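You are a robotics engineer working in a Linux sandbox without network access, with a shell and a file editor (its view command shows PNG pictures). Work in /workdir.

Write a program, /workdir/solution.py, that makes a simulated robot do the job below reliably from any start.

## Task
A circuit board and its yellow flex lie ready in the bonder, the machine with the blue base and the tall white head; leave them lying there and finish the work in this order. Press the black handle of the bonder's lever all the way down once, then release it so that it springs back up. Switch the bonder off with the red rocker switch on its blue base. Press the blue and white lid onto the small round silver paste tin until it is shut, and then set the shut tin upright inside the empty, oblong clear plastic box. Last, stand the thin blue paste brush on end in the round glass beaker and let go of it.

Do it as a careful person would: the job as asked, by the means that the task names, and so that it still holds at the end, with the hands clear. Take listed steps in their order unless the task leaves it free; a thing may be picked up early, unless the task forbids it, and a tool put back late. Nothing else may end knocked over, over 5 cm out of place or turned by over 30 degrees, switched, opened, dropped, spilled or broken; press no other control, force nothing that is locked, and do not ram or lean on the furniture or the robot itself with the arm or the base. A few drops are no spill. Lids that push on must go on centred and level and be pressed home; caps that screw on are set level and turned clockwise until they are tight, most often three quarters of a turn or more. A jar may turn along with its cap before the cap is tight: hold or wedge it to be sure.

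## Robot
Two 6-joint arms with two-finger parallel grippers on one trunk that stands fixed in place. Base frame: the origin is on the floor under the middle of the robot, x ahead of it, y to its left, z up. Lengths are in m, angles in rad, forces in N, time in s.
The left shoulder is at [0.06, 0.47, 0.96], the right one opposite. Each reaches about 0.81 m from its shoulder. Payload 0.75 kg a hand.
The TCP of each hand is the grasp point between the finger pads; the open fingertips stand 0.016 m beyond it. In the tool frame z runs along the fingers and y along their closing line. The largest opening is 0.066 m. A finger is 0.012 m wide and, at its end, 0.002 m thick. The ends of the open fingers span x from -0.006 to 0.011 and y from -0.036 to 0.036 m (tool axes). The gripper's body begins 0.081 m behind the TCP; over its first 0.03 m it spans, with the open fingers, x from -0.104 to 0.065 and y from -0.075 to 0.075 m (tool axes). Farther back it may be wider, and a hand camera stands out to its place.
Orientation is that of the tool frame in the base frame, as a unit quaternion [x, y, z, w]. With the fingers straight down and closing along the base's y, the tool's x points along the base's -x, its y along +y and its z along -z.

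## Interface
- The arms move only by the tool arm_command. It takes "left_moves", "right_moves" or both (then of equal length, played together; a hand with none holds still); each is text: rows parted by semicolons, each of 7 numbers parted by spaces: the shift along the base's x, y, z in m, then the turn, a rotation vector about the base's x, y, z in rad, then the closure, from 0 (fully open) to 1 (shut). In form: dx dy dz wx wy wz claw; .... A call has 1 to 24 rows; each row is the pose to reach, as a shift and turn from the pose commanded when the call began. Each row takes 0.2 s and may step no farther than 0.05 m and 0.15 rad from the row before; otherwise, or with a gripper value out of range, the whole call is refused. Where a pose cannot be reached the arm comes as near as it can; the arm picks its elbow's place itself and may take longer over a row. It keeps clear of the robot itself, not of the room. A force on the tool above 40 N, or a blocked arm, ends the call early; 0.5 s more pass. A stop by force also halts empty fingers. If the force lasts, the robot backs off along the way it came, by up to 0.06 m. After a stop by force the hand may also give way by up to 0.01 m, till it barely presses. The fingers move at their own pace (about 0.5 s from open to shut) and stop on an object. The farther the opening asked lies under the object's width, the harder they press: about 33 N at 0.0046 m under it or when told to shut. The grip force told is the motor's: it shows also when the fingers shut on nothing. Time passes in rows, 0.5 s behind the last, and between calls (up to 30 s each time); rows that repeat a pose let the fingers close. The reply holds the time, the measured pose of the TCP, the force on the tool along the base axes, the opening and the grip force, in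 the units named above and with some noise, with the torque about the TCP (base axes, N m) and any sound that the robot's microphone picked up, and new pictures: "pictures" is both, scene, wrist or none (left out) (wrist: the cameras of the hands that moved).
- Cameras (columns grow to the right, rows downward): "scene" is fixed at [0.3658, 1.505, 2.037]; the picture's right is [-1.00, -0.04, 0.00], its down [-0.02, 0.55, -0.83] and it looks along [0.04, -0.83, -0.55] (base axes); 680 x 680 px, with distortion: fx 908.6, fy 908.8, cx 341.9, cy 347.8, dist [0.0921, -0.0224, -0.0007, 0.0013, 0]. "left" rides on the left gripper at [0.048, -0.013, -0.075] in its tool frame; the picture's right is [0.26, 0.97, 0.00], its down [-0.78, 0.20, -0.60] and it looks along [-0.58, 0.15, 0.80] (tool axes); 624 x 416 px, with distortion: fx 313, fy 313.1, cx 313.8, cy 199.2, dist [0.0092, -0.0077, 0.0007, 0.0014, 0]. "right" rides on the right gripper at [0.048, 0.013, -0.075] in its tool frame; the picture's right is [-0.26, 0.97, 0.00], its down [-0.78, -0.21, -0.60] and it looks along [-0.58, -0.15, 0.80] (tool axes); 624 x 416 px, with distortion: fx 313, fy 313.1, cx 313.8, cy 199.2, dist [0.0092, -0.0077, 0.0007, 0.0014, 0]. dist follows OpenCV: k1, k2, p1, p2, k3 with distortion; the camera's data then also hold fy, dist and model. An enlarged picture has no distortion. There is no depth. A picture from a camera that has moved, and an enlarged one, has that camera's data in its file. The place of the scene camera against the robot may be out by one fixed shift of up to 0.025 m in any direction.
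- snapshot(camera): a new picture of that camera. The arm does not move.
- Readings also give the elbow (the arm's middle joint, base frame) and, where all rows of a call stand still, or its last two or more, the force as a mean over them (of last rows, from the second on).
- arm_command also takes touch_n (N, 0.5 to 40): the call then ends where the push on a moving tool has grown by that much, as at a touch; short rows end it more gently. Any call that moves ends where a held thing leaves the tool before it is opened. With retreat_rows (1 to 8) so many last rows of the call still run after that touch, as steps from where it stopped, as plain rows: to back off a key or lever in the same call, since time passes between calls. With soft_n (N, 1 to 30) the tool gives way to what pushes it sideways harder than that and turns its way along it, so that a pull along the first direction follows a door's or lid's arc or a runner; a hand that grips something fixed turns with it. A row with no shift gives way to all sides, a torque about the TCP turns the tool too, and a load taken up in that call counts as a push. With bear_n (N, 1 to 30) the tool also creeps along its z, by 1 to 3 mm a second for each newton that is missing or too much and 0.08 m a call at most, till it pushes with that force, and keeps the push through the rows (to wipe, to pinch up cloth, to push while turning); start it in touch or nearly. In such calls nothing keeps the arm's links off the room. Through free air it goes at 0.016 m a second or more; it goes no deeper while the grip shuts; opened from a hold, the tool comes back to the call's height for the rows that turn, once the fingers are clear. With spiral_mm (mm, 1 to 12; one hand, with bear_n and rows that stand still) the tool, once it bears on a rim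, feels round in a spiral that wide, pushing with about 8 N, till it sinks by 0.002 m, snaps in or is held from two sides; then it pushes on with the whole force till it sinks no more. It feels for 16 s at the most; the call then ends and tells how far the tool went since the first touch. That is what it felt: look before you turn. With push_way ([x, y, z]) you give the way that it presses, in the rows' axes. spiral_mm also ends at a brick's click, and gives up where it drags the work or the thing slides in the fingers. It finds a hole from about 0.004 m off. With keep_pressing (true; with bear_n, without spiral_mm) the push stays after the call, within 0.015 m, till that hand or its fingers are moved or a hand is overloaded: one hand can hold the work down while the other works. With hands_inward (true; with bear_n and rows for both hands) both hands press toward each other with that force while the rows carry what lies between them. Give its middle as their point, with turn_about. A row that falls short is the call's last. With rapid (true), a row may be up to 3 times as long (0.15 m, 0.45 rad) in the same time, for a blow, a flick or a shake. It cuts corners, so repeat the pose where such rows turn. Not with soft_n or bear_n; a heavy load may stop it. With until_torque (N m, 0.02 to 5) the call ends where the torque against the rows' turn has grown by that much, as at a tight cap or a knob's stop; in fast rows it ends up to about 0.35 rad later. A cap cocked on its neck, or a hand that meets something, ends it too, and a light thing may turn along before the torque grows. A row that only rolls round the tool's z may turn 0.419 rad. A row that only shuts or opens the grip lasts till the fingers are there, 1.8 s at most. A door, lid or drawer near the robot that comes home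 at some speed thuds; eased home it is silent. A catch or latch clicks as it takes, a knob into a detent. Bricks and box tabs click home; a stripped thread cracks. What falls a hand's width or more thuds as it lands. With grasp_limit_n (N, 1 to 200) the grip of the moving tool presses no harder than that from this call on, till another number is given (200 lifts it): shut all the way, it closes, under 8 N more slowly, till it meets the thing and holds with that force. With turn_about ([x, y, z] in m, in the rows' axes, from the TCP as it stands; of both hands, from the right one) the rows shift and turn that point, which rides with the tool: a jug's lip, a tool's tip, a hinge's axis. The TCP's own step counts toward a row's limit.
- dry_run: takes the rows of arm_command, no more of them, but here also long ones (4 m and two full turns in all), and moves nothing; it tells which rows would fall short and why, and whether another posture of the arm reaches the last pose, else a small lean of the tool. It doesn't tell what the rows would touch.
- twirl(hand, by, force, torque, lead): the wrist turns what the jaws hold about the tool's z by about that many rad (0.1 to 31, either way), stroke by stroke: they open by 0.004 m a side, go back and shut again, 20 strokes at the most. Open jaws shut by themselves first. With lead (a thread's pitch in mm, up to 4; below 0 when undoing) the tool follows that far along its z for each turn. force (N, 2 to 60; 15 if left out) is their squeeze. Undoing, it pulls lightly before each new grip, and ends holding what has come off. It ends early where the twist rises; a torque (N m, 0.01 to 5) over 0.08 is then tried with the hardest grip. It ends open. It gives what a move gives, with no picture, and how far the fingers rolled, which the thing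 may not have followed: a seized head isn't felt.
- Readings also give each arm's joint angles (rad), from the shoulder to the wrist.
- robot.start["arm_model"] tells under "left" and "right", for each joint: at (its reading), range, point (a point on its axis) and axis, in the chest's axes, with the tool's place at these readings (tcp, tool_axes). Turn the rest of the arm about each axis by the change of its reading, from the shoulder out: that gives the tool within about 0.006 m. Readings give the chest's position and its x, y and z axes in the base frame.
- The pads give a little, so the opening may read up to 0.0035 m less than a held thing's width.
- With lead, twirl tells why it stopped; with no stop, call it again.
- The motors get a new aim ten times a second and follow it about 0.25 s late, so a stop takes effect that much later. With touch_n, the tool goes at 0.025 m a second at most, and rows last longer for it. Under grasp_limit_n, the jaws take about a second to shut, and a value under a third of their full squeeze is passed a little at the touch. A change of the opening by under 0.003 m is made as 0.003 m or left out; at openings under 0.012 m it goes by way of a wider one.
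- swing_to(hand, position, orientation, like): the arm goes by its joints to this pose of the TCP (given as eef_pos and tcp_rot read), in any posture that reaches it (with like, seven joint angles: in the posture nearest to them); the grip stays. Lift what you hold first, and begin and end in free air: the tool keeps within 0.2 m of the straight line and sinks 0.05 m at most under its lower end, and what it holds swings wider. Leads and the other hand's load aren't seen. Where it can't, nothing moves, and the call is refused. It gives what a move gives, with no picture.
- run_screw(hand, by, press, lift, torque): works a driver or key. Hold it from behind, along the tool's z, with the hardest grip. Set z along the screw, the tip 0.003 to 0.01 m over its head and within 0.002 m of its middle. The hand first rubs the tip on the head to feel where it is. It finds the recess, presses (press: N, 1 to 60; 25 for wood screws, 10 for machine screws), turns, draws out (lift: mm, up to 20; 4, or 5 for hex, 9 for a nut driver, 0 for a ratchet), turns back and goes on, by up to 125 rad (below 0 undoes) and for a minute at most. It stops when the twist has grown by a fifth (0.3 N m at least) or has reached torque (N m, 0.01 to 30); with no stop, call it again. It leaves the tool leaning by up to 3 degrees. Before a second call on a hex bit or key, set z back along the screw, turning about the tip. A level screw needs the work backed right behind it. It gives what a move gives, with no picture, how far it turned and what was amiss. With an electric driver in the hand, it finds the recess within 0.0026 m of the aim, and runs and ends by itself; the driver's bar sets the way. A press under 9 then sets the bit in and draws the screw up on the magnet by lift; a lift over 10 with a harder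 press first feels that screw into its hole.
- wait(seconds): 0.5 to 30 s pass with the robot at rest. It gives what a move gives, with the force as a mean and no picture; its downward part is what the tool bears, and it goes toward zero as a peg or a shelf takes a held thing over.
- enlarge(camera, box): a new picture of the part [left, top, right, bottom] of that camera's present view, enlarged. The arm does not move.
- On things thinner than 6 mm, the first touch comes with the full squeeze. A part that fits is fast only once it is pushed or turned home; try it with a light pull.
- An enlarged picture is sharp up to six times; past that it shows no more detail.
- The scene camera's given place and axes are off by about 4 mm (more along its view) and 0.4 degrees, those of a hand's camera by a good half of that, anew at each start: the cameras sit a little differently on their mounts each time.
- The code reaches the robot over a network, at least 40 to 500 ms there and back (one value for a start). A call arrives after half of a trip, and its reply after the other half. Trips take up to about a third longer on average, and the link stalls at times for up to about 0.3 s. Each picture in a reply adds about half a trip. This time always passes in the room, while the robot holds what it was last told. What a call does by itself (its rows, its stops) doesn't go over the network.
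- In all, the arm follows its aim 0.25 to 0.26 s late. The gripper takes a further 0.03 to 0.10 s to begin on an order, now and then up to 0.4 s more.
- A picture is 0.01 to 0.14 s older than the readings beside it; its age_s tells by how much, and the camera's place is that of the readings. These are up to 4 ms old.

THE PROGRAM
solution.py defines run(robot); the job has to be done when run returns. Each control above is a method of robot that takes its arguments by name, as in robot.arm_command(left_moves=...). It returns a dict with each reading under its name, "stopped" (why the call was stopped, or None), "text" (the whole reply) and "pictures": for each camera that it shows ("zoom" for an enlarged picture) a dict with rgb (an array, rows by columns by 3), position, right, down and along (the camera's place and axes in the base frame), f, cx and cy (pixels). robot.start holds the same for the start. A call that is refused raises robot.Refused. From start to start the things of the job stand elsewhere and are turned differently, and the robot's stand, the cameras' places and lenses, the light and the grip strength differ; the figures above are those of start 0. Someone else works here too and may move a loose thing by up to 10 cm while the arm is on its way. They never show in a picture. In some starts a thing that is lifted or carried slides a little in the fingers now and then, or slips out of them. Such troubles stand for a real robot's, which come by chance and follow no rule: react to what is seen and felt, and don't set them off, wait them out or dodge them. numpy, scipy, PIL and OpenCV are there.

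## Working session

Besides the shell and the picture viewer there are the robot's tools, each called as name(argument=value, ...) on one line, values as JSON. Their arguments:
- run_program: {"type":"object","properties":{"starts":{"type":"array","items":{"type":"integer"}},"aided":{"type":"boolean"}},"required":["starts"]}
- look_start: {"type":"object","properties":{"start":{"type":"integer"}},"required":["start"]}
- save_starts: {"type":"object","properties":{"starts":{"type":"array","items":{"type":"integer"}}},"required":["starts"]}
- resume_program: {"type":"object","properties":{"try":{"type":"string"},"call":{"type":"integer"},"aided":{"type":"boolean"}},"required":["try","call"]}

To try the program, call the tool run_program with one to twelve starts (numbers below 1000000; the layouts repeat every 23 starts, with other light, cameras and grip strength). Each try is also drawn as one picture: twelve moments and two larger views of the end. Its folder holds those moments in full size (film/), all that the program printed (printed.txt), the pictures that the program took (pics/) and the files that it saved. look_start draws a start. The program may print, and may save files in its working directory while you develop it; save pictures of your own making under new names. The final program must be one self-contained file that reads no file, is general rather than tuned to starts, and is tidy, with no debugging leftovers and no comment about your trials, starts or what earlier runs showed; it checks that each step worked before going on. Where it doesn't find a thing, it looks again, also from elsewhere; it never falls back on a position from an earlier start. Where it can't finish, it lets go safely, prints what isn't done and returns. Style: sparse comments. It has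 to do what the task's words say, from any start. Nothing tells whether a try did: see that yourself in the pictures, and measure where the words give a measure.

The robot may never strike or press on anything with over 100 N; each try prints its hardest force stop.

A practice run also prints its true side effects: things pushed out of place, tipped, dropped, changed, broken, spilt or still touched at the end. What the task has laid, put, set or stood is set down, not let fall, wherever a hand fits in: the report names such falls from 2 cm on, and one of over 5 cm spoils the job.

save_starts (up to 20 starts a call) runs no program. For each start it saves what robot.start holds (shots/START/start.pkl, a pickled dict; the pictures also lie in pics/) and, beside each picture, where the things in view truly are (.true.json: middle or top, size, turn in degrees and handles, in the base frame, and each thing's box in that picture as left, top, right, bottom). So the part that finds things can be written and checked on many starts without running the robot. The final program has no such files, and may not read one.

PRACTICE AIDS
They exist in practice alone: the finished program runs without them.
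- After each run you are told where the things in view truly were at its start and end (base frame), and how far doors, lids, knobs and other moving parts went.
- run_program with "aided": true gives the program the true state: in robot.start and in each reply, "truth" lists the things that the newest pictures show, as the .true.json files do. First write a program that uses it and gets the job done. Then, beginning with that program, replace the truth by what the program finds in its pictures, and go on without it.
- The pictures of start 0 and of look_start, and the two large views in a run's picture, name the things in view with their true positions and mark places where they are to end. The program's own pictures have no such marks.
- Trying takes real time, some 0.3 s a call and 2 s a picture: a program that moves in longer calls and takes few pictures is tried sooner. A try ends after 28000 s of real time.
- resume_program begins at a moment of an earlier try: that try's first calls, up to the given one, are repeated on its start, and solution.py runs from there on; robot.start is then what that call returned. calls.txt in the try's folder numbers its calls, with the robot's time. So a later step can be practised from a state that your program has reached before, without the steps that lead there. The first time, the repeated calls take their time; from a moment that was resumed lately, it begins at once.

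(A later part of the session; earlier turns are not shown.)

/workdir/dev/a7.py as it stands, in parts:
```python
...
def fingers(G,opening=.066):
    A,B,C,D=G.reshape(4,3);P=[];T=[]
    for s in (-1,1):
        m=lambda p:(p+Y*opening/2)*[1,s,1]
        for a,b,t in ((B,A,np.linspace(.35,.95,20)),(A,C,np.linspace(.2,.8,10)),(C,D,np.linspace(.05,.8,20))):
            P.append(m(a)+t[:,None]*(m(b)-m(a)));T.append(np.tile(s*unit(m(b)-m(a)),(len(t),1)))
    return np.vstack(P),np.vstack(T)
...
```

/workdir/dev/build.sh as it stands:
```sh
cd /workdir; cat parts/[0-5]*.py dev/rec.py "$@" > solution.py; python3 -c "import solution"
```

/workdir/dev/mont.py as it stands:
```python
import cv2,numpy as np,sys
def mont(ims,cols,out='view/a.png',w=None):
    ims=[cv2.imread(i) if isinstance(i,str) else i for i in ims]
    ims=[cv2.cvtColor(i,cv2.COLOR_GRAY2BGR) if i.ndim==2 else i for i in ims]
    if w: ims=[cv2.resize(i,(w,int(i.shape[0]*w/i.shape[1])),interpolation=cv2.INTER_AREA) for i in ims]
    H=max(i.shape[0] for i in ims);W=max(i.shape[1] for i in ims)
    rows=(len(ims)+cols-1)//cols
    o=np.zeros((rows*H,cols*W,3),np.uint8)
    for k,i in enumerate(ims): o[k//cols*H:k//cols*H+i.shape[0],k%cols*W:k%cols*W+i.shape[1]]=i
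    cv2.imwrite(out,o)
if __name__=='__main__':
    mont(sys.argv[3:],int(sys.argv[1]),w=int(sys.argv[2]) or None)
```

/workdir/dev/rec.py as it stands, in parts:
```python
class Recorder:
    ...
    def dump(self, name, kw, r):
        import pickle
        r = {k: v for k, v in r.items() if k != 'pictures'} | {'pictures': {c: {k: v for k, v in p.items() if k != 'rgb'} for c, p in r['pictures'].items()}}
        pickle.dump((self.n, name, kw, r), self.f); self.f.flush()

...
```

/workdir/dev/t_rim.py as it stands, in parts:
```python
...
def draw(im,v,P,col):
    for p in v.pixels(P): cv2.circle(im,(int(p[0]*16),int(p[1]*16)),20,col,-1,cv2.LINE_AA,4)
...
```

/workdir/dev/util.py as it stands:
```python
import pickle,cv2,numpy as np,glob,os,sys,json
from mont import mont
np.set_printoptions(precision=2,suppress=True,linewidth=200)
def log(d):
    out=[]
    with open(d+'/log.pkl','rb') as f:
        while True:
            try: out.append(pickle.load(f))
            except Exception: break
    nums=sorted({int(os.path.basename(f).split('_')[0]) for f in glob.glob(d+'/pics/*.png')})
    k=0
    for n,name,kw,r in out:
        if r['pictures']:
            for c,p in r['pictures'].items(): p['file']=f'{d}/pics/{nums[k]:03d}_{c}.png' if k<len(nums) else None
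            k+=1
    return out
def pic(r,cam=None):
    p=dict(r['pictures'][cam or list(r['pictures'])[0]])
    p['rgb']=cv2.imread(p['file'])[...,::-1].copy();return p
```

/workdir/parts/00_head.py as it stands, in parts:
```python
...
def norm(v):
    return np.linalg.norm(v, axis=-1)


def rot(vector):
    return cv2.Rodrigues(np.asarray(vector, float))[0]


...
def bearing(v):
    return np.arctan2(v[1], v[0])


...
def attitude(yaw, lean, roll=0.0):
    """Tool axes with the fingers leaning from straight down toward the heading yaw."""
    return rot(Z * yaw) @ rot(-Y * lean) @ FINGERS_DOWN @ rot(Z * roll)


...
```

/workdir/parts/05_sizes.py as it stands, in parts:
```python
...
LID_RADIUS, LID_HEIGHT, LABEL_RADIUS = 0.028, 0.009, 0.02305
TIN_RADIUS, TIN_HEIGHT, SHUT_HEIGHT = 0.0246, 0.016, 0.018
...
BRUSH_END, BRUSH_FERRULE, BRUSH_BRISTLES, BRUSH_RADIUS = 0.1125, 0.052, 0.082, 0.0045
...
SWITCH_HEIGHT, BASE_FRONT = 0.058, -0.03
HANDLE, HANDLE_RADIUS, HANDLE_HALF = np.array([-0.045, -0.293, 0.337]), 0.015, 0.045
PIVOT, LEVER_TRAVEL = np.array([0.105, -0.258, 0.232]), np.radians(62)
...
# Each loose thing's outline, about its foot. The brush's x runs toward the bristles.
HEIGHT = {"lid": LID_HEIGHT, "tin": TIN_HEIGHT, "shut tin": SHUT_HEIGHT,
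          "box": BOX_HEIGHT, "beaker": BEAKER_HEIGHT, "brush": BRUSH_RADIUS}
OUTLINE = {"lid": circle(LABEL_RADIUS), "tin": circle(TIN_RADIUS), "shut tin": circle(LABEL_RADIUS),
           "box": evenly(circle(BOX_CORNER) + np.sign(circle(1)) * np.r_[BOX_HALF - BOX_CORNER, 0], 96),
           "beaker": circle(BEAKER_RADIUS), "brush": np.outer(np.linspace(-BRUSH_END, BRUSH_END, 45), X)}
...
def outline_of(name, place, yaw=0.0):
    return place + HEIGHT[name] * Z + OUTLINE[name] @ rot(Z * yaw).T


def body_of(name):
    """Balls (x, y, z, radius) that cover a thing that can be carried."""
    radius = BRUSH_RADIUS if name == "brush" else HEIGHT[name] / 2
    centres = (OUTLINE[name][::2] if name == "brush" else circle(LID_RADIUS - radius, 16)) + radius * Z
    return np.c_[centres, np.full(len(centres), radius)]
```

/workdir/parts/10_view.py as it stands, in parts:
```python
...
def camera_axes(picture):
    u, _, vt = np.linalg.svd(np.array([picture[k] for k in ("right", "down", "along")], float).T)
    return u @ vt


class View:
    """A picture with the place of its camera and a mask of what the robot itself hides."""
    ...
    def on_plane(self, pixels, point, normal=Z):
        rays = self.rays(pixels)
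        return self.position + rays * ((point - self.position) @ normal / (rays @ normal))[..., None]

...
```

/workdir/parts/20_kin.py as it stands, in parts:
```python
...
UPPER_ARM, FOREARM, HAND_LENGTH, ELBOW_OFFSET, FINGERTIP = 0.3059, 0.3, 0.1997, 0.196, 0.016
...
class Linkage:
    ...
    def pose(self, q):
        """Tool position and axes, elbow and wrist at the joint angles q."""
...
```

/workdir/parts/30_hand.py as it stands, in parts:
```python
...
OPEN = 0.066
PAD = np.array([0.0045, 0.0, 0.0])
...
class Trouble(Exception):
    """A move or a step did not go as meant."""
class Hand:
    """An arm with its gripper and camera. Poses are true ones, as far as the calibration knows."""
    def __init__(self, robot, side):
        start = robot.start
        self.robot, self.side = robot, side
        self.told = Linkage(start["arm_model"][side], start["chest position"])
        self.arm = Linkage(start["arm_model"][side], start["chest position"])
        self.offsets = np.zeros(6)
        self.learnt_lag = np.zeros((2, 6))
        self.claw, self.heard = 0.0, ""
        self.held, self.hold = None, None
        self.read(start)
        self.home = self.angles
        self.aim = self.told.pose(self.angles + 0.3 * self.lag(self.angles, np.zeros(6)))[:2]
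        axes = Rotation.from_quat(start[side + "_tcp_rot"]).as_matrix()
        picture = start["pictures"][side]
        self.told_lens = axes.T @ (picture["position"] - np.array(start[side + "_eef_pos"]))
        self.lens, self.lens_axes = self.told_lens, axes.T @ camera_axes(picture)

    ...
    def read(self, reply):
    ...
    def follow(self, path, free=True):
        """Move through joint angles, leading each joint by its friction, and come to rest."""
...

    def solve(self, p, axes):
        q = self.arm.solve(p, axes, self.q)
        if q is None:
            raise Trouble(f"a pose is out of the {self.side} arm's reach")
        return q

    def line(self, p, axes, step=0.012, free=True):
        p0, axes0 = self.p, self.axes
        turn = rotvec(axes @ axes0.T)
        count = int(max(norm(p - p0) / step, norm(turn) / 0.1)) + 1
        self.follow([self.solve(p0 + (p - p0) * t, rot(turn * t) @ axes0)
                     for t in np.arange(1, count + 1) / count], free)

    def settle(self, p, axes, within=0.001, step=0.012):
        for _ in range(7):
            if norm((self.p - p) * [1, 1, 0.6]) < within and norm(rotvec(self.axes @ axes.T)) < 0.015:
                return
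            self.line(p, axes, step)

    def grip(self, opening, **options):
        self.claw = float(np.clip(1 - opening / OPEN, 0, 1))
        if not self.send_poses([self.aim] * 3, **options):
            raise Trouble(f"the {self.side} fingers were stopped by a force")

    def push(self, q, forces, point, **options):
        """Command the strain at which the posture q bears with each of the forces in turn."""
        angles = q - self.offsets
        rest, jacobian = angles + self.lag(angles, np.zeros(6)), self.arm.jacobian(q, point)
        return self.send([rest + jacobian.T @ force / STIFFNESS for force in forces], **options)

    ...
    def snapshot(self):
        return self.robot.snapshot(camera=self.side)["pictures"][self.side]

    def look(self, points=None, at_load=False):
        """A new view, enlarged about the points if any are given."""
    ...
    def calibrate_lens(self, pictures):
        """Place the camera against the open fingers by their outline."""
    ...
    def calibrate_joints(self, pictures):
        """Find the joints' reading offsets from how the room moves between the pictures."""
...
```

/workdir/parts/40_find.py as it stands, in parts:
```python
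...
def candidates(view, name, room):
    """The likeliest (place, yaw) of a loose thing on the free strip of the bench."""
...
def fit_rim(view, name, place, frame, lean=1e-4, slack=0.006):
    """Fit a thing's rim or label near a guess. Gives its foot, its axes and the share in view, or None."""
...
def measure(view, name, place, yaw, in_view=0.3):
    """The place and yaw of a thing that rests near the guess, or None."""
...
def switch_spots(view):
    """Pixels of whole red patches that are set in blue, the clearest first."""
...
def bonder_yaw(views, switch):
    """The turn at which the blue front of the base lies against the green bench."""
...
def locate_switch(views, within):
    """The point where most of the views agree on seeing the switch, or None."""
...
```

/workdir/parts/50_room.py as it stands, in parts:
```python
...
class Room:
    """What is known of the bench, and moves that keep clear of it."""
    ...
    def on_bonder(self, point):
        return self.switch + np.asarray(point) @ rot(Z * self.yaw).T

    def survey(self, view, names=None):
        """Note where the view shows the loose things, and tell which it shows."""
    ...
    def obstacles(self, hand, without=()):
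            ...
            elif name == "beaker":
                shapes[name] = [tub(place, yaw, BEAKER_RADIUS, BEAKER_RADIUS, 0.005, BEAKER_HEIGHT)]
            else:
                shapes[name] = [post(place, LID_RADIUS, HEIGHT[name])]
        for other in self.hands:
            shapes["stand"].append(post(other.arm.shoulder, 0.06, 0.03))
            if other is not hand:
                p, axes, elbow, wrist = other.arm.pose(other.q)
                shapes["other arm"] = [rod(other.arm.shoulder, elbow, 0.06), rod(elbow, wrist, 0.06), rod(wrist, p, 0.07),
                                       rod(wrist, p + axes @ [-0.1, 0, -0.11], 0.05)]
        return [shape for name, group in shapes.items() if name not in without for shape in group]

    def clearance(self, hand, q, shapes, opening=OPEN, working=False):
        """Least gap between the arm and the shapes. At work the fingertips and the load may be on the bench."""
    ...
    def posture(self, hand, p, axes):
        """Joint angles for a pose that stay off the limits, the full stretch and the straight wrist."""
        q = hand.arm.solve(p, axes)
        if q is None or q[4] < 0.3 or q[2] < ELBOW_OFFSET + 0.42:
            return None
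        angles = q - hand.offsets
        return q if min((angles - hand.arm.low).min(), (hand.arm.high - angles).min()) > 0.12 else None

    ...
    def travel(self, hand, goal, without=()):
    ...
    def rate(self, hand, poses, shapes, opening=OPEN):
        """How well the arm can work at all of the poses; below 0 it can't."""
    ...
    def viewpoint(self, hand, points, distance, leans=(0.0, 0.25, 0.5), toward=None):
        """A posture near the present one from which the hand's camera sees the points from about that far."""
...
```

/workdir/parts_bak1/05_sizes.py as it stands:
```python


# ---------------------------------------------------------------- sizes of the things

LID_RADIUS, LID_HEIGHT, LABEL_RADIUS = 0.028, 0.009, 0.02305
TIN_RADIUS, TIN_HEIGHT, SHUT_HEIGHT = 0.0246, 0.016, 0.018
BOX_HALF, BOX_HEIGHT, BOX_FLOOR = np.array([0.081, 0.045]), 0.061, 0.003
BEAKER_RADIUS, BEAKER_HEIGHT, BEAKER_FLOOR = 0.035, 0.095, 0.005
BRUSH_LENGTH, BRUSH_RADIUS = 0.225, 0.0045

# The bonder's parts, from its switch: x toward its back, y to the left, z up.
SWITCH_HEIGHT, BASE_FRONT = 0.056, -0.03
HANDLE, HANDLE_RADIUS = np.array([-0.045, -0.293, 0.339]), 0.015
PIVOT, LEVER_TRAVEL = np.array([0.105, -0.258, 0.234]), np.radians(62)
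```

View /workdir/view/a.png

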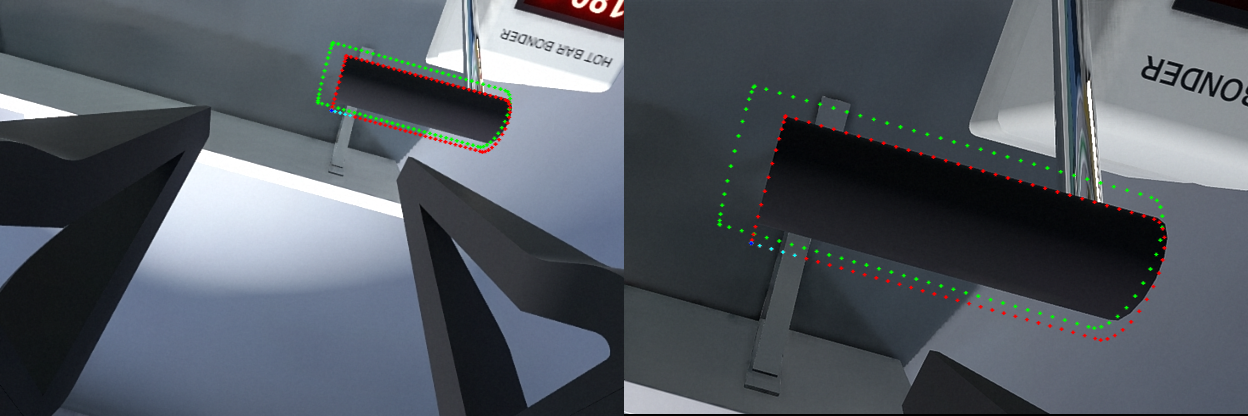

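```bash
cd /workdir && sed -i 's/np.array(\[-0.045, -0.293, 0.337\]), 0.015, 0.045/np.array([-0.045, -0.288, 0.337]), 0.012, 0.0425/' parts/05_sizes.py && python3 dev/t_rim.py | head -3
cat > parts/60_robot.py <<'E'


# ---------------------------------------------------------------- looking about, picking up, setting down

# Shift, yaw and lean of the left hand's calibration poses, from its start; the right's are mirrored.
TOUR = [(0.0, -0.1, -0.08, 0.0, 0.0), (0.02, 0.0, -0.12, 0.1, 0.2), (-0.05, -0.07, -0.02, -0.5, 0.1),
        (0.02, 0.06, -0.05, 0.0, -0.1), (0.02, -0.12, -0.1, 0.5, 0.0), (0.01, -0.2, -0.11, -0.2, 0.1),
        (0.02, -0.3, -0.12, -0.1, 0.0), (0.03, -0.38, -0.12, -0.4, 0.25)]
LEANS, YAWS = np.arange(6) * 0.15, np.arange(-15, 16) * 0.2
PINCH_AT = {"lid": 0.0005 * Z, "tin": 0.004 * Z, "shut tin": 0.005 * Z, "brush": 0.022 * X}
WIDTH = {"lid": 2 * LID_RADIUS, "tin": 0.05, "shut tin": 2 * LID_RADIUS, "brush": 2 * BRUSH_RADIUS}
HOVER = 0.035


def pinches(name):
    """Tool poses in a thing's frame that pinch it with the ends of the fingers."""
    for lean in LEANS:
        tip = PAD * (1 + min(lean / 0.45, 1)) + FINGERTIP * Z
        for yaw in (0.0, np.pi) if name == "brush" else (0.0,):
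            yield PINCH_AT[name] - attitude(yaw, lean) @ tip, attitude(yaw, lean)


def gape(name):
    return min(round(WIDTH[name] + 0.025, 2), OPEN)


def tool_pose(hold, place, frame):
    return place + frame @ hold[0], frame @ hold[1]


def descents(place, yaws=YAWS, height=HOVER):
    """Ways, as poses of a thing from first to last, on which it comes straight down to a place."""
    return [[(place + height * Z, rot(Z * yaw)), (place, rot(Z * yaw))] for yaw in yaws]


def lying(name, place, yaw):
    return descents(place, [yaw] if name == "brush" else YAWS)


class Worker:
    """The robot's skills at this bench."""

    def __init__(self, robot):
        self.robot = robot
        self.left, self.right = self.hands = Hand(robot, "left"), Hand(robot, "right")
        self.room = Room(self.hands)
        self.scene_shift = np.zeros(3)

    def other(self, hand):
        return self.right if hand is self.left else self.left

    def scene(self):
        picture = self.robot.snapshot(camera="scene")["pictures"]["scene"]
        return View(picture, picture["position"] + self.scene_shift, camera_axes(picture))

    def park(self, hand):
        if np.abs(hand.angles - hand.home).max() > 0.1:
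            self.room.travel(hand, hand.home + hand.offsets)

    def go(self, hand, q):
        if q is None:
            raise Trouble(f"a pose is out of the {hand.side} arm's reach")
        self.park(self.other(hand))
        self.room.travel(hand, q)

    def calibrate(self, hand):
        """Calibrate an arm on a short tour, and give the views that it had."""
        pictures, mirror = [self.robot.start["pictures"][hand.side]], 1 if hand is self.left else -1
        home = hand.told.pose(hand.home)[0]
        for x, y, z, yaw, lean in TOUR:
            hand.line(home + [x, y * mirror, z], attitude(yaw * mirror, lean), 0.03)
            pictures.append(hand.snapshot())
        hand.calibrate_lens(pictures)
        hand.calibrate_joints(pictures)
        return [hand.view(picture) for picture in pictures]

    def get_bearings(self):
        room, scene = self.room, self.scene()
        views = self.calibrate(self.right)
        self.right.line(*self.right.arm.pose(self.right.home + self.right.offsets)[:2], 0.03)
        views += self.calibrate(self.left)
        room.switch = locate_switch(views, 0.006)
        if room.switch is None:
            raise Trouble("the bonder's switch is not to be seen")
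        room.yaw = bonder_yaw(views[len(TOUR) + 1:], room.switch)
        for spot in switch_spots(scene)[:1]:
            self.scene_shift = np.clip(room.switch - scene.on_plane(spot, room.switch), -0.05, 0.05)
        for view in views[len(TOUR) - 2:len(TOUR) + 1:2] + views[-5::2]:
            room.survey(view)

    def guesses(self, name):
        room = self.room
        if name in room.things:
            yield room.things[name]
        yield from candidates(self.scene(), name, room)[::2 if name == "brush" else 1]
        for y in np.arange(0, FIELD[0, 1], -0.15):
            yield room.on_bonder([-0.14, y, -SWITCH_HEIGHT]), room.yaw

    def find(self, name):
        """Go and see where a loose thing is now."""
        for place, yaw in self.guesses(name):
            hand = min(self.hands, key=lambda h: norm(place - h.arm.shoulder) + 0.3 * norm(place - h.p))
            try:
                self.go(hand, self.room.viewpoint(hand, outline_of(name, place, yaw), 0.23))
            except Trouble:
                continue
            if name in self.room.survey(hand.look()):
                return self.room.things[name]
        raise Trouble(f"the {name} is not to be found")

    def inspect(self, hand, name):
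        """Measure a thing closely where it is believed to be."""
        place, yaw = self.room.things[name]
        found = measure(hand.look(outline_of(name, place, yaw)), name, place, yaw)
        if found is None:
            raise Trouble(f"the {name} is not where it was")
        self.room.things[name] = found
        return found

    def best_way(self, hand, name, hold, ways):
        """The rating of the best of the ways for a thing in that hold, and that way."""
        shapes = self.room.obstacles(hand, (name, "other arm"))

        def rating(way):
            poses = [tool_pose(hold, *pose) for pose in way]
            p, axes = poses[-1]
            return self.room.rate(hand, poses[::-1] + [(p - 0.04 * axes[:, 2], axes)], shapes, gape(name))

        return max(((rating(way), way) for way in ways), key=lambda rated: rated[0])

    def workable(self, name, ways, among=None):
        """The (rating, hand, hold, way) with which a hand can go one of the ways, the best first."""
        if among is None:
            among = [(np.inf, hand, hold, None) for hand in self.hands for hold in pinches(name)]
        options = []
        for before, hand, hold, _ in among:
            rating, way = self.best_way(hand, name, hold, ways)
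            if rating > 0:
                options.append((min(before, rating - 1.5 * hold[1][2, 2]), hand, hold, way))
        return sorted(options, key=lambda option: -option[0])

    def fetch(self, name, goal):
        """Pick a thing up in a hold that suits the goal, if need be after laying it somewhere handier."""
        for _ in range(3):
            start = lying(name, *self.find(name))
            finishers = self.workable(name, goal())
            for _, hand, hold, way in self.workable(name, start, finishers)[:1]:
                self.pick(hand, name, hold, way)
                return hand
            self.shift(name, lambda ways: self.workable(name, ways, finishers))
        raise Trouble(f"the {name} cannot be held as its goal needs")

    def free_places(self, name, near):
        """Ways down to free places on the bench, the nearest first."""
        room, body = self.room, body_of(name)
        shapes = room.obstacles(self.left, (name, "other arm", "stand"))
        places = room.on_bonder(list(itertools.product((-0.18, -0.14, -0.1), np.arange(-0.85, 0, 0.04), [-SWITCH_HEIGHT])))
        for place in sorted(places, key=lambda spot: norm(spot - near)):
            for yaw in room.yaw + np.array([-2.1, -1.6, -1.1, 1.1, 1.6, 2.1] if name == "brush" else [0]):
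                points = place + body[:, :3] @ rot(Z * yaw).T
                if min((shape(points) - body[:, 3]).min() for shape in shapes) > 0.02:
                    yield lying(name, place, yaw)

    def shift(self, name, suits):
        place, yaw = self.room.things[name]
        takers = self.workable(name, lying(name, place, yaw))
        for ways in self.free_places(name, place) if takers else ():
            for _, hand, hold, way in self.workable(name, ways, takers)[:1] if len(suits(ways)) > 1 else ():
                self.pick(hand, name, hold, self.best_way(hand, name, hold, lying(name, place, yaw))[1])
                self.carry(hand, way)
                self.set_down(hand, way[-1])
                return
        raise Trouble(f"the {name} is out of reach")

    def pick(self, hand, name, hold, way):
        room, (place, frame) = self.room, way[-1]
        p, axes = tool_pose(hold, place, frame)
        hand.grip(gape(name))
        self.go(hand, room.posture(hand, p - 0.04 * axes[:, 2], axes))
        if name not in room.survey(hand.look()):
            self.inspect(hand, name)
        shapes = room.obstacles(hand, (name,))
        if norm(room.things[name][0] - place) > 0.025 or room.clearance(hand, hand.solve(p, axes), shapes, gape(name), True) < -0.003:
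            raise Trouble("something has been moved")
        for back, within in ((0.022, 0.002), (0.003, 0.0015)):
            place, yaw = self.inspect(hand, name)
            frame = rot(Z * yaw) if name == "brush" else frame
            p, axes = tool_pose(hold, place, frame)
            hand.settle(p + back * Z, axes, within)
        if name == "brush":
            hand.line(p - 0.007 * Z, axes, free=False)
            room.things[name] = place + Z * (hand.p - p), yaw
        else:
            p = tool_pose(hold, self.inspect(hand, name)[0], frame)[0]
            hand.line(p - 0.001 * Z, axes, free=False)
        place = self.inspect(hand, name)[0]
        hand.grip(0.0)
        place = place + hand.axes[:, 1] * ((hand.p - place) @ hand.axes[:, 1])
        hand.held, hand.hold = name, ((hand.p - place) @ frame, frame.T @ hand.axes)
        del room.things[name]
        self.check_hold(hand)
        hand.line(hand.p + 0.03 * Z, axes)
        self.check_hold(hand)

    def check_hold(self, hand):
        name = hand.held
        if not WIDTH[name] - 0.006 < hand.opening < WIDTH[name] + 0.004:
            self.forget_load(hand)
            raise Trouble(f"the {name} is not in the fingers")

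    def forget_load(self, hand):
        place, frame = hand.held_pose
        self.room.things[hand.held] = np.r_[place[:2], self.room.height], bearing(frame[:, 0])
        hand.held = None

    def remeasure(self, hand):
        """See how a round thing lies in the fingers now."""
        place, frame = hand.held_pose
        view = hand.look(place + (1.3 * OUTLINE[hand.held] + HEIGHT[hand.held] * Z) @ frame.T, at_load=True)
        fit = fit_rim(view, hand.held, place, frame, lean=0.15)
        if fit is None:
            raise Trouble(f"the {hand.held} has shifted in the fingers")
        hand.hold = (hand.p - fit[0]) @ fit[1], fit[1].T @ hand.axes

    def carry(self, hand, way):
        self.room.travel(hand, hand.solve(*tool_pose(hand.hold, *way[0]), False))
        self.check_hold(hand)

    def set_down(self, hand, pose, back=0.04):
        hand.settle(*tool_pose(hand.hold, pose[0] + 0.008 * Z, pose[1]), 0.002)
        self.check_hold(hand)
        hand.line(*tool_pose(hand.hold, pose[0] - 0.005 * Z, pose[1]), 0.005, free=False)
        self.let_go(hand, back)

    def let_go(self, hand, back=0.04):
        name, p, axes = hand.held, hand.p, hand.axes
        hand.follow([hand.q], free=False)
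        self.forget_load(hand)
        hand.grip(gape(name))
        hand.line(p - back * axes[:, 2], axes)
E
python3 - <<'E'
p='/workdir/parts/30_hand.py';s=open(p).read()
s=s.replace('''    def solve(self, p, axes):
        q = self.arm.solve(p, axes, self.q)''','''    def solve(self, p, axes, near=True):
        q = self.arm.solve(p, axes, self.q if near else None)''')
open(p,'w').write(s)
E
cat > dev/exp5.py <<'E'


def run(robot):
    np.set_printoptions(precision=1,suppress=True)
    robot=Recorder(robot)
    w=Worker(robot);room=w.room;w.get_bearings()
    print('switch',room.switch*1000,np.degrees(room.yaw),{k:(v[0]*1000).round().tolist() for k,v in room.things.items()})
    goal=lambda: descents(room.things['tin'][0]+Z*(SHUT_HEIGHT-LID_HEIGHT),height=.025)
    for k in range(3):
        try: h=w.fetch('lid',goal);break
        except Trouble as e: print(e)
    def show(t):
        P,F=h.held_pose;print(t,'lid-tin',(P-room.things['tin'][0])*1000,'up',np.degrees(F[:2,2]),'hold',h.hold[0]*1000,'open',h.opening,h.force,h.heard)
    show(h.side+' picked lean %.2f'%np.arccos(-h.hold[1][2,2]));w.remeasure(h);show('measured')
    for k in range(2):
        way=w.best_way(h,'lid',h.hold,goal())[1]
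        room.travel(h,room.viewpoint(h,outline_of('tin',*room.things['tin']),.13,(),h.solve(*tool_pose(h.hold,*way[0]),False)))
        print(room.survey(h.look()))
    w.inspect(h,'tin');print('view from',(h.p-tool_pose(h.hold,*way[0])[0])*1000,'tin',room.things['tin'][0]*1000)
    F=way[0][1];tin=room.things['tin'][0]
    w.carry(h,way);w.remeasure(h);show('over')
    h.settle(*tool_pose(h.hold,tin+Z*.021,F),.0007);w.remeasure(h);show('low')
    h.line(*tool_pose(h.hold,tin+Z*.009,F),.004,free=False);w.remeasure(h);show('down')
    q=h.q;point=(Z*LID_HEIGHT-h.hold[0])@h.hold[1]
    for f in (3,6,10,15,20,25):
        ok=h.push(q,[-Z*f]*3,point);show(f'{f} {ok}');w.remeasure(h);show('   ')
        if not ok: break
    h.push(q,[-Z*10,-Z*3,Z*0],point);w.remeasure(h);show('eased')
    h.line(h.p+Z*.03,h.axes);w.remeasure(h);show('lifted');h.look()
    robot.enlarge(camera='scene',box=w.scene().frame(outline_of('tin',tin+Z*.01)))
    w.set_down(h,(tin+Z*.009,F));h.look(outline_of('tin',tin))
E
sed -i 's/\[0-5\]/[0-9]/' dev/build.sh; sh dev/build.sh dev/exp5.py
```

```text
handle [0.93 0.68 0.91]
     {} 0.9
handle [0.39 0.78 0.76]
```

run_program(starts=[1,4], aided=true)

```text
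start 1: the program crashed; ended at 92 s after 40 calls; force stops 0; side effects: bonder lever was not taken as far as it goes; picture: runs/008_start1/film.png
truly, at the start (base frame, m): bonder lever middle [0.638, 0.165, 1.205], turned to -0.0 degrees (shut 0.0, open 62.0); bonder heater switch middle [0.625, 0.44, 0.906], turned to 9.0 degrees (shut -9.0, open 9.0); bonding paste tin middle [0.465, 0.136, 0.858], turned 163.0 degrees; chip box top [0.472, 0.286, 0.854], turned -118.0 degrees; paste brush middle [0.425, -0.083, 0.855], turned 65.0 degrees; lab beaker middle [0.45, -0.282, 0.897], turned 64.0 degrees; heat tape roll middle [0.44, 0.61, 0.855], turned -90.0 degrees; lidded parts box middle [0.472, 0.286, 0.88], turned -118.0 degrees; clear tape roll middle [0.44, 0.73, 0.856], turned -90.0 degrees; curled end of the flex middle [0.562, 0.651, 0.851], turned to 1.3 degrees (shut 0.0, open 80.0); test button middle [0.656, -0.425, 0.894], slid to -0.0 (shut 0.0, open 0.003); middle of the flex middle [0.575, 0.65, 0.85], turned to 0.0 degrees (shut 0.0, open 80.0)
truly, at the end (base frame, m): bonder lever middle [0.638, 0.165, 1.205], turned to -0.0 degrees (shut 0.0, open 62.0); bonder heater switch middle [0.625, 0.44, 0.906], turned to 9.0 degrees (shut -9.0, open 9.0); bonding paste tin middle [0.465, 0.136, 0.858], turned 163.0 degrees; chip box top [0.472, 0.286, 0.854], turned -118.0 degrees; paste brush middle [0.425, -0.083, 0.855], turned 65.0 degrees; lab beaker middle [0.45, -0.282, 0.897], turned 64.0 degrees; paste tin lid middle [0.56, -0.04, 0.854], turned -90.0 degrees; tester power switch middle [0.655, -0.035, 0.896], turned to -9.0 degrees (shut -9.0, open 9.0); lidded parts box middle [0.472, 0.286, 0.88], turned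 -118.0 degrees; curled end of the flex middle [0.692, 0.237, 0.915], turned to 1.3 degrees (shut 0.0, open 80.0); middle of the flex middle [0.692, 0.25, 0.913], turned to 0.0 degrees (shut 0.0, open 80.0); driver flex middle [0.692, 0.263, 0.913], turned -90.0 degrees; hot bar middle [0.71, 0.25, 0.976], slid to -0.0 (shut 0.0, open 0.003); bonder head middle [0.71, 0.25, 1.021], slid to 0.0 (shut 0.0, open 0.043); SB-3227 source board middle [0.718, 0.25, 0.913], turned -90.0 degrees; bonder middle [0.733, 0.25, 1.03], turned -90.0 degrees
truly, parts that move: bonder lever turns from 0 (shut) to 62 (open) degrees: -0 at the start, -0 to -0 on the way, -0 at the end; bonder heater switch turns from -9 (shut) to 9 (open) degrees: 9 at the start, 9 to 9 on the way, 9 at the end; curled end of the flex turns from 0 (shut) to 80 (open) degrees: 1.3 at the start, 1.3 to 1.3 on the way, 1.3 at the end; test button slides from 0 (shut) to 3 (open) mm: -0 at the start, -0 to -0 on the way, -0 at the end; middle of the flex turns from 0 (shut) to 80 (open) degrees: 0 at the start, 0 to 0 on the way, 0 at the end; preheater dial turns from 0 (shut) to 270 (open) degrees: 0 at the start, 0 to 0 on the way, 0 at the end; tester power switch turns from -9 (shut) to 9 (open) degrees: -9 at the start, -9 to -9 on the way, -9 at the end; bonder head slides from 0 (shut) to 43 (open) mm: 0 at the start, 0 to 0 on the way, 0 at the end
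switch [623.9 442.1 903.4] -5.0 {'beaker': [450.0, -280.0, 853.0], 'lid': [559.0, -37.0, 852.0], 'brush': [434.0, -79.0, 845.0], 'box': [478.0, 284.0, 840.0], 'tin': [464.0, 135.0, 850.0]}
the lid is out of reach
the lid is out of reach
the lid is out of reach
Traceback (most recent call last):
  File "solution.py", line 1232, in run
    show(h.side+' picked lean %.2f'%np.arccos(-h.hold[1][2,2]));w.remeasure(h);show('measured')
         ^
UnboundLocalError: cannot access local variable 'h' where it is not associated with a value

start 4: the program crashed; ended at 69 s after 40 calls; force stops 0; side effects: bonder lever was not taken as far as it goes; picture: runs/008_start4/film.png
truly, at the start (base frame, m): bonder lever middle [0.588, 0.165, 1.205], turned to -0.0 degrees (shut 0.0, open 62.0); bonder heater switch middle [0.575, 0.44, 0.906], turned to 9.0 degrees (shut -9.0, open 9.0); bonding paste tin middle [0.461, 0.141, 0.858], turned 34.0 degrees; chip box top [0.42, 0.291, 0.854], turned -74.0 degrees; paste brush middle [0.421, -0.027, 0.855], turned 96.0 degrees; lab beaker middle [0.43, -0.267, 0.897], turned 157.0 degrees; heat tape roll middle [0.39, 0.61, 0.855], turned -90.0 degrees; lidded parts box middle [0.42, 0.291, 0.88], turned -74.0 degrees; test button middle [0.606, -0.425, 0.894], slid to -0.0 (shut 0.0, open 0.003); clear tape roll middle [0.39, 0.73, 0.856], turned -90.0 degrees; curled end of the flex middle [0.512, 0.651, 0.851], turned to 1.3 degrees (shut 0.0, open 80.0); middle of the flex middle [0.525, 0.65, 0.85], turned to 0.0 degrees (shut 0.0, open 80.0); driver flex middle [0.538, 0.649, 0.85], turned 175.0 degrees; bonder head middle [0.66, 0.25, 1.021], slid to 0.0 (shut 0.0, open 0.043)
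truly, at the end (base frame, m): bonder lever middle [0.588, 0.165, 1.205], turned to -0.0 degrees (shut 0.0, open 62.0); bonder heater switch middle [0.575, 0.44, 0.906], turned to 9.0 degrees (shut -9.0, open 9.0); bonding paste tin middle [0.461, 0.141, 0.858], turned 34.0 degrees; chip box top [0.42, 0.291, 0.854], turned -74.0 degrees; paste brush middle [0.421, -0.027, 0.855], turned 96.0 degrees; lab beaker middle [0.43, -0.267, 0.897], turned 157.0 degrees; paste tin lid middle [0.51, -0.04, 0.854], turned -90.0 degrees; tester power switch middle [0.605, -0.035, 0.896], turned to -9.0 degrees (shut -9.0, open 9.0); lidded parts box middle [0.42, 0.291, 0.88], turned -74.0 degrees; curled end of the flex middle [0.642, 0.237, 0.915], turned to 1.3 degrees (shut 0.0, open 80.0); middle of the flex middle [0.642, 0.25, 0.913], turned to 0.0 degrees (shut 0.0, open 80.0); driver flex middle [0.642, 0.263, 0.913], turned -90.0 degrees; SB-3227 source board middle [0.668, 0.25, 0.913], turned -90.0 degrees; bonder head middle [0.66, 0.25, 1.021], slid to 0.0 (shut 0.0, open 0.043); bonder middle [0.683, 0.25, 1.03], turned -90.0 degrees; board tester middle [0.655, -0.235, 0.885], turned -90.0 degrees
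truly, parts that move: bonder lever turns from 0 (shut) to 62 (open) degrees: -0 at the start, -0 to -0 on the way, -0 at the end; bonder heater switch turns from -9 (shut) to 9 (open) degrees: 9 at the start, 9 to 9 on the way, 9 at the end; test button slides from 0 (shut) to 3 (open) mm: -0 at the start, -0 to -0 on the way, -0 at the end; curled end of the flex turns from 0 (shut) to 80 (open) degrees: 1.3 at the start, 1.3 to 1.3 on the way, 1.3 at the end; middle of the flex turns from 0 (shut) to 80 (open) degrees: 0 at the start, 0 to 0 on the way, 0 at the end; bonder head slides from 0 (shut) to 43 (open) mm: 0 at the start, 0 to 0 on the way, 0 at the end; preheater dial turns from 0 (shut) to 270 (open) degrees: 0 at the start, 0 to 0 on the way, 0 at the end; tester lid turns from 0 (shut) to 100 (open) degrees: 100 at the start, 100 to 100 on the way, 100 at the end
switch [577.6 439.2 907.1] -4.0 {'beaker': [432.0, -266.0, 852.0], 'lid': [508.0, -38.0, 857.0], 'brush': [434.0, -24.0, 849.0], 'box': [424.0, 290.0, 846.0], 'tin': [462.0, 141.0, 851.0]}
the lid is out of reach
the lid is out of reach
the lid is out of reach
Traceback (most recent call last):
  File "solution.py", line 1232, in run
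    show(h.side+' picked lean %.2f'%np.arccos(-h.hold[1][2,2]));w.remeasure(h);show('measured')
         ^
UnboundLocalError: cannot access local variable 'h' where it is not associated with a value
```

```bash
cd /workdir && cat >> dev/util.py <<'E'
class Done(BaseException): pass
class Replay:
    Refused=RuntimeError
    def __init__(s,d):
        s.L=[e for e in log(d) if e[1]!='note'];s.k=0;s.start=s.full(s.L[0][3])
    def full(s,r):
        r=dict(r);r['pictures']={c:pic(r,c) for c in r['pictures']};return r
    def note(s,**kw): pass
    def __getattr__(s,name):
        def call(**kw):
            s.k+=1
            if s.k>=len(s.L) or s.L[s.k][1]!=name: raise Done(f'{s.k} {name}')
            return s.full(s.L[s.k][3])
        return call
E
cat > dev/b3.py <<'E'
from t_rim import *
w=Worker(Replay('runs/008_start1'));sc=w.scene();views=w.calibrate(w.right);w.right.line(*w.right.arm.pose(w.right.home + w.right.offsets)[:2], 0.03);views+=w.calibrate(w.left)
pickle.dump([v.__dict__ for v in views],open('/tmp/v.pkl','wb'))
ims=[];sw=np.array([.625,.44,.908])
for v in views[9:]:
    im=v.rgb[...,::-1].astype(np.uint8).copy()
    draw(im,v,sw+np.c_[np.full(20,-.03),np.linspace(-.43,.05,20),np.full(20,-.058)],(0,0,255));ims.append(im)
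mont(ims,3,w=520)
E
python3 dev/b3.py
```

```text
(no output)
```

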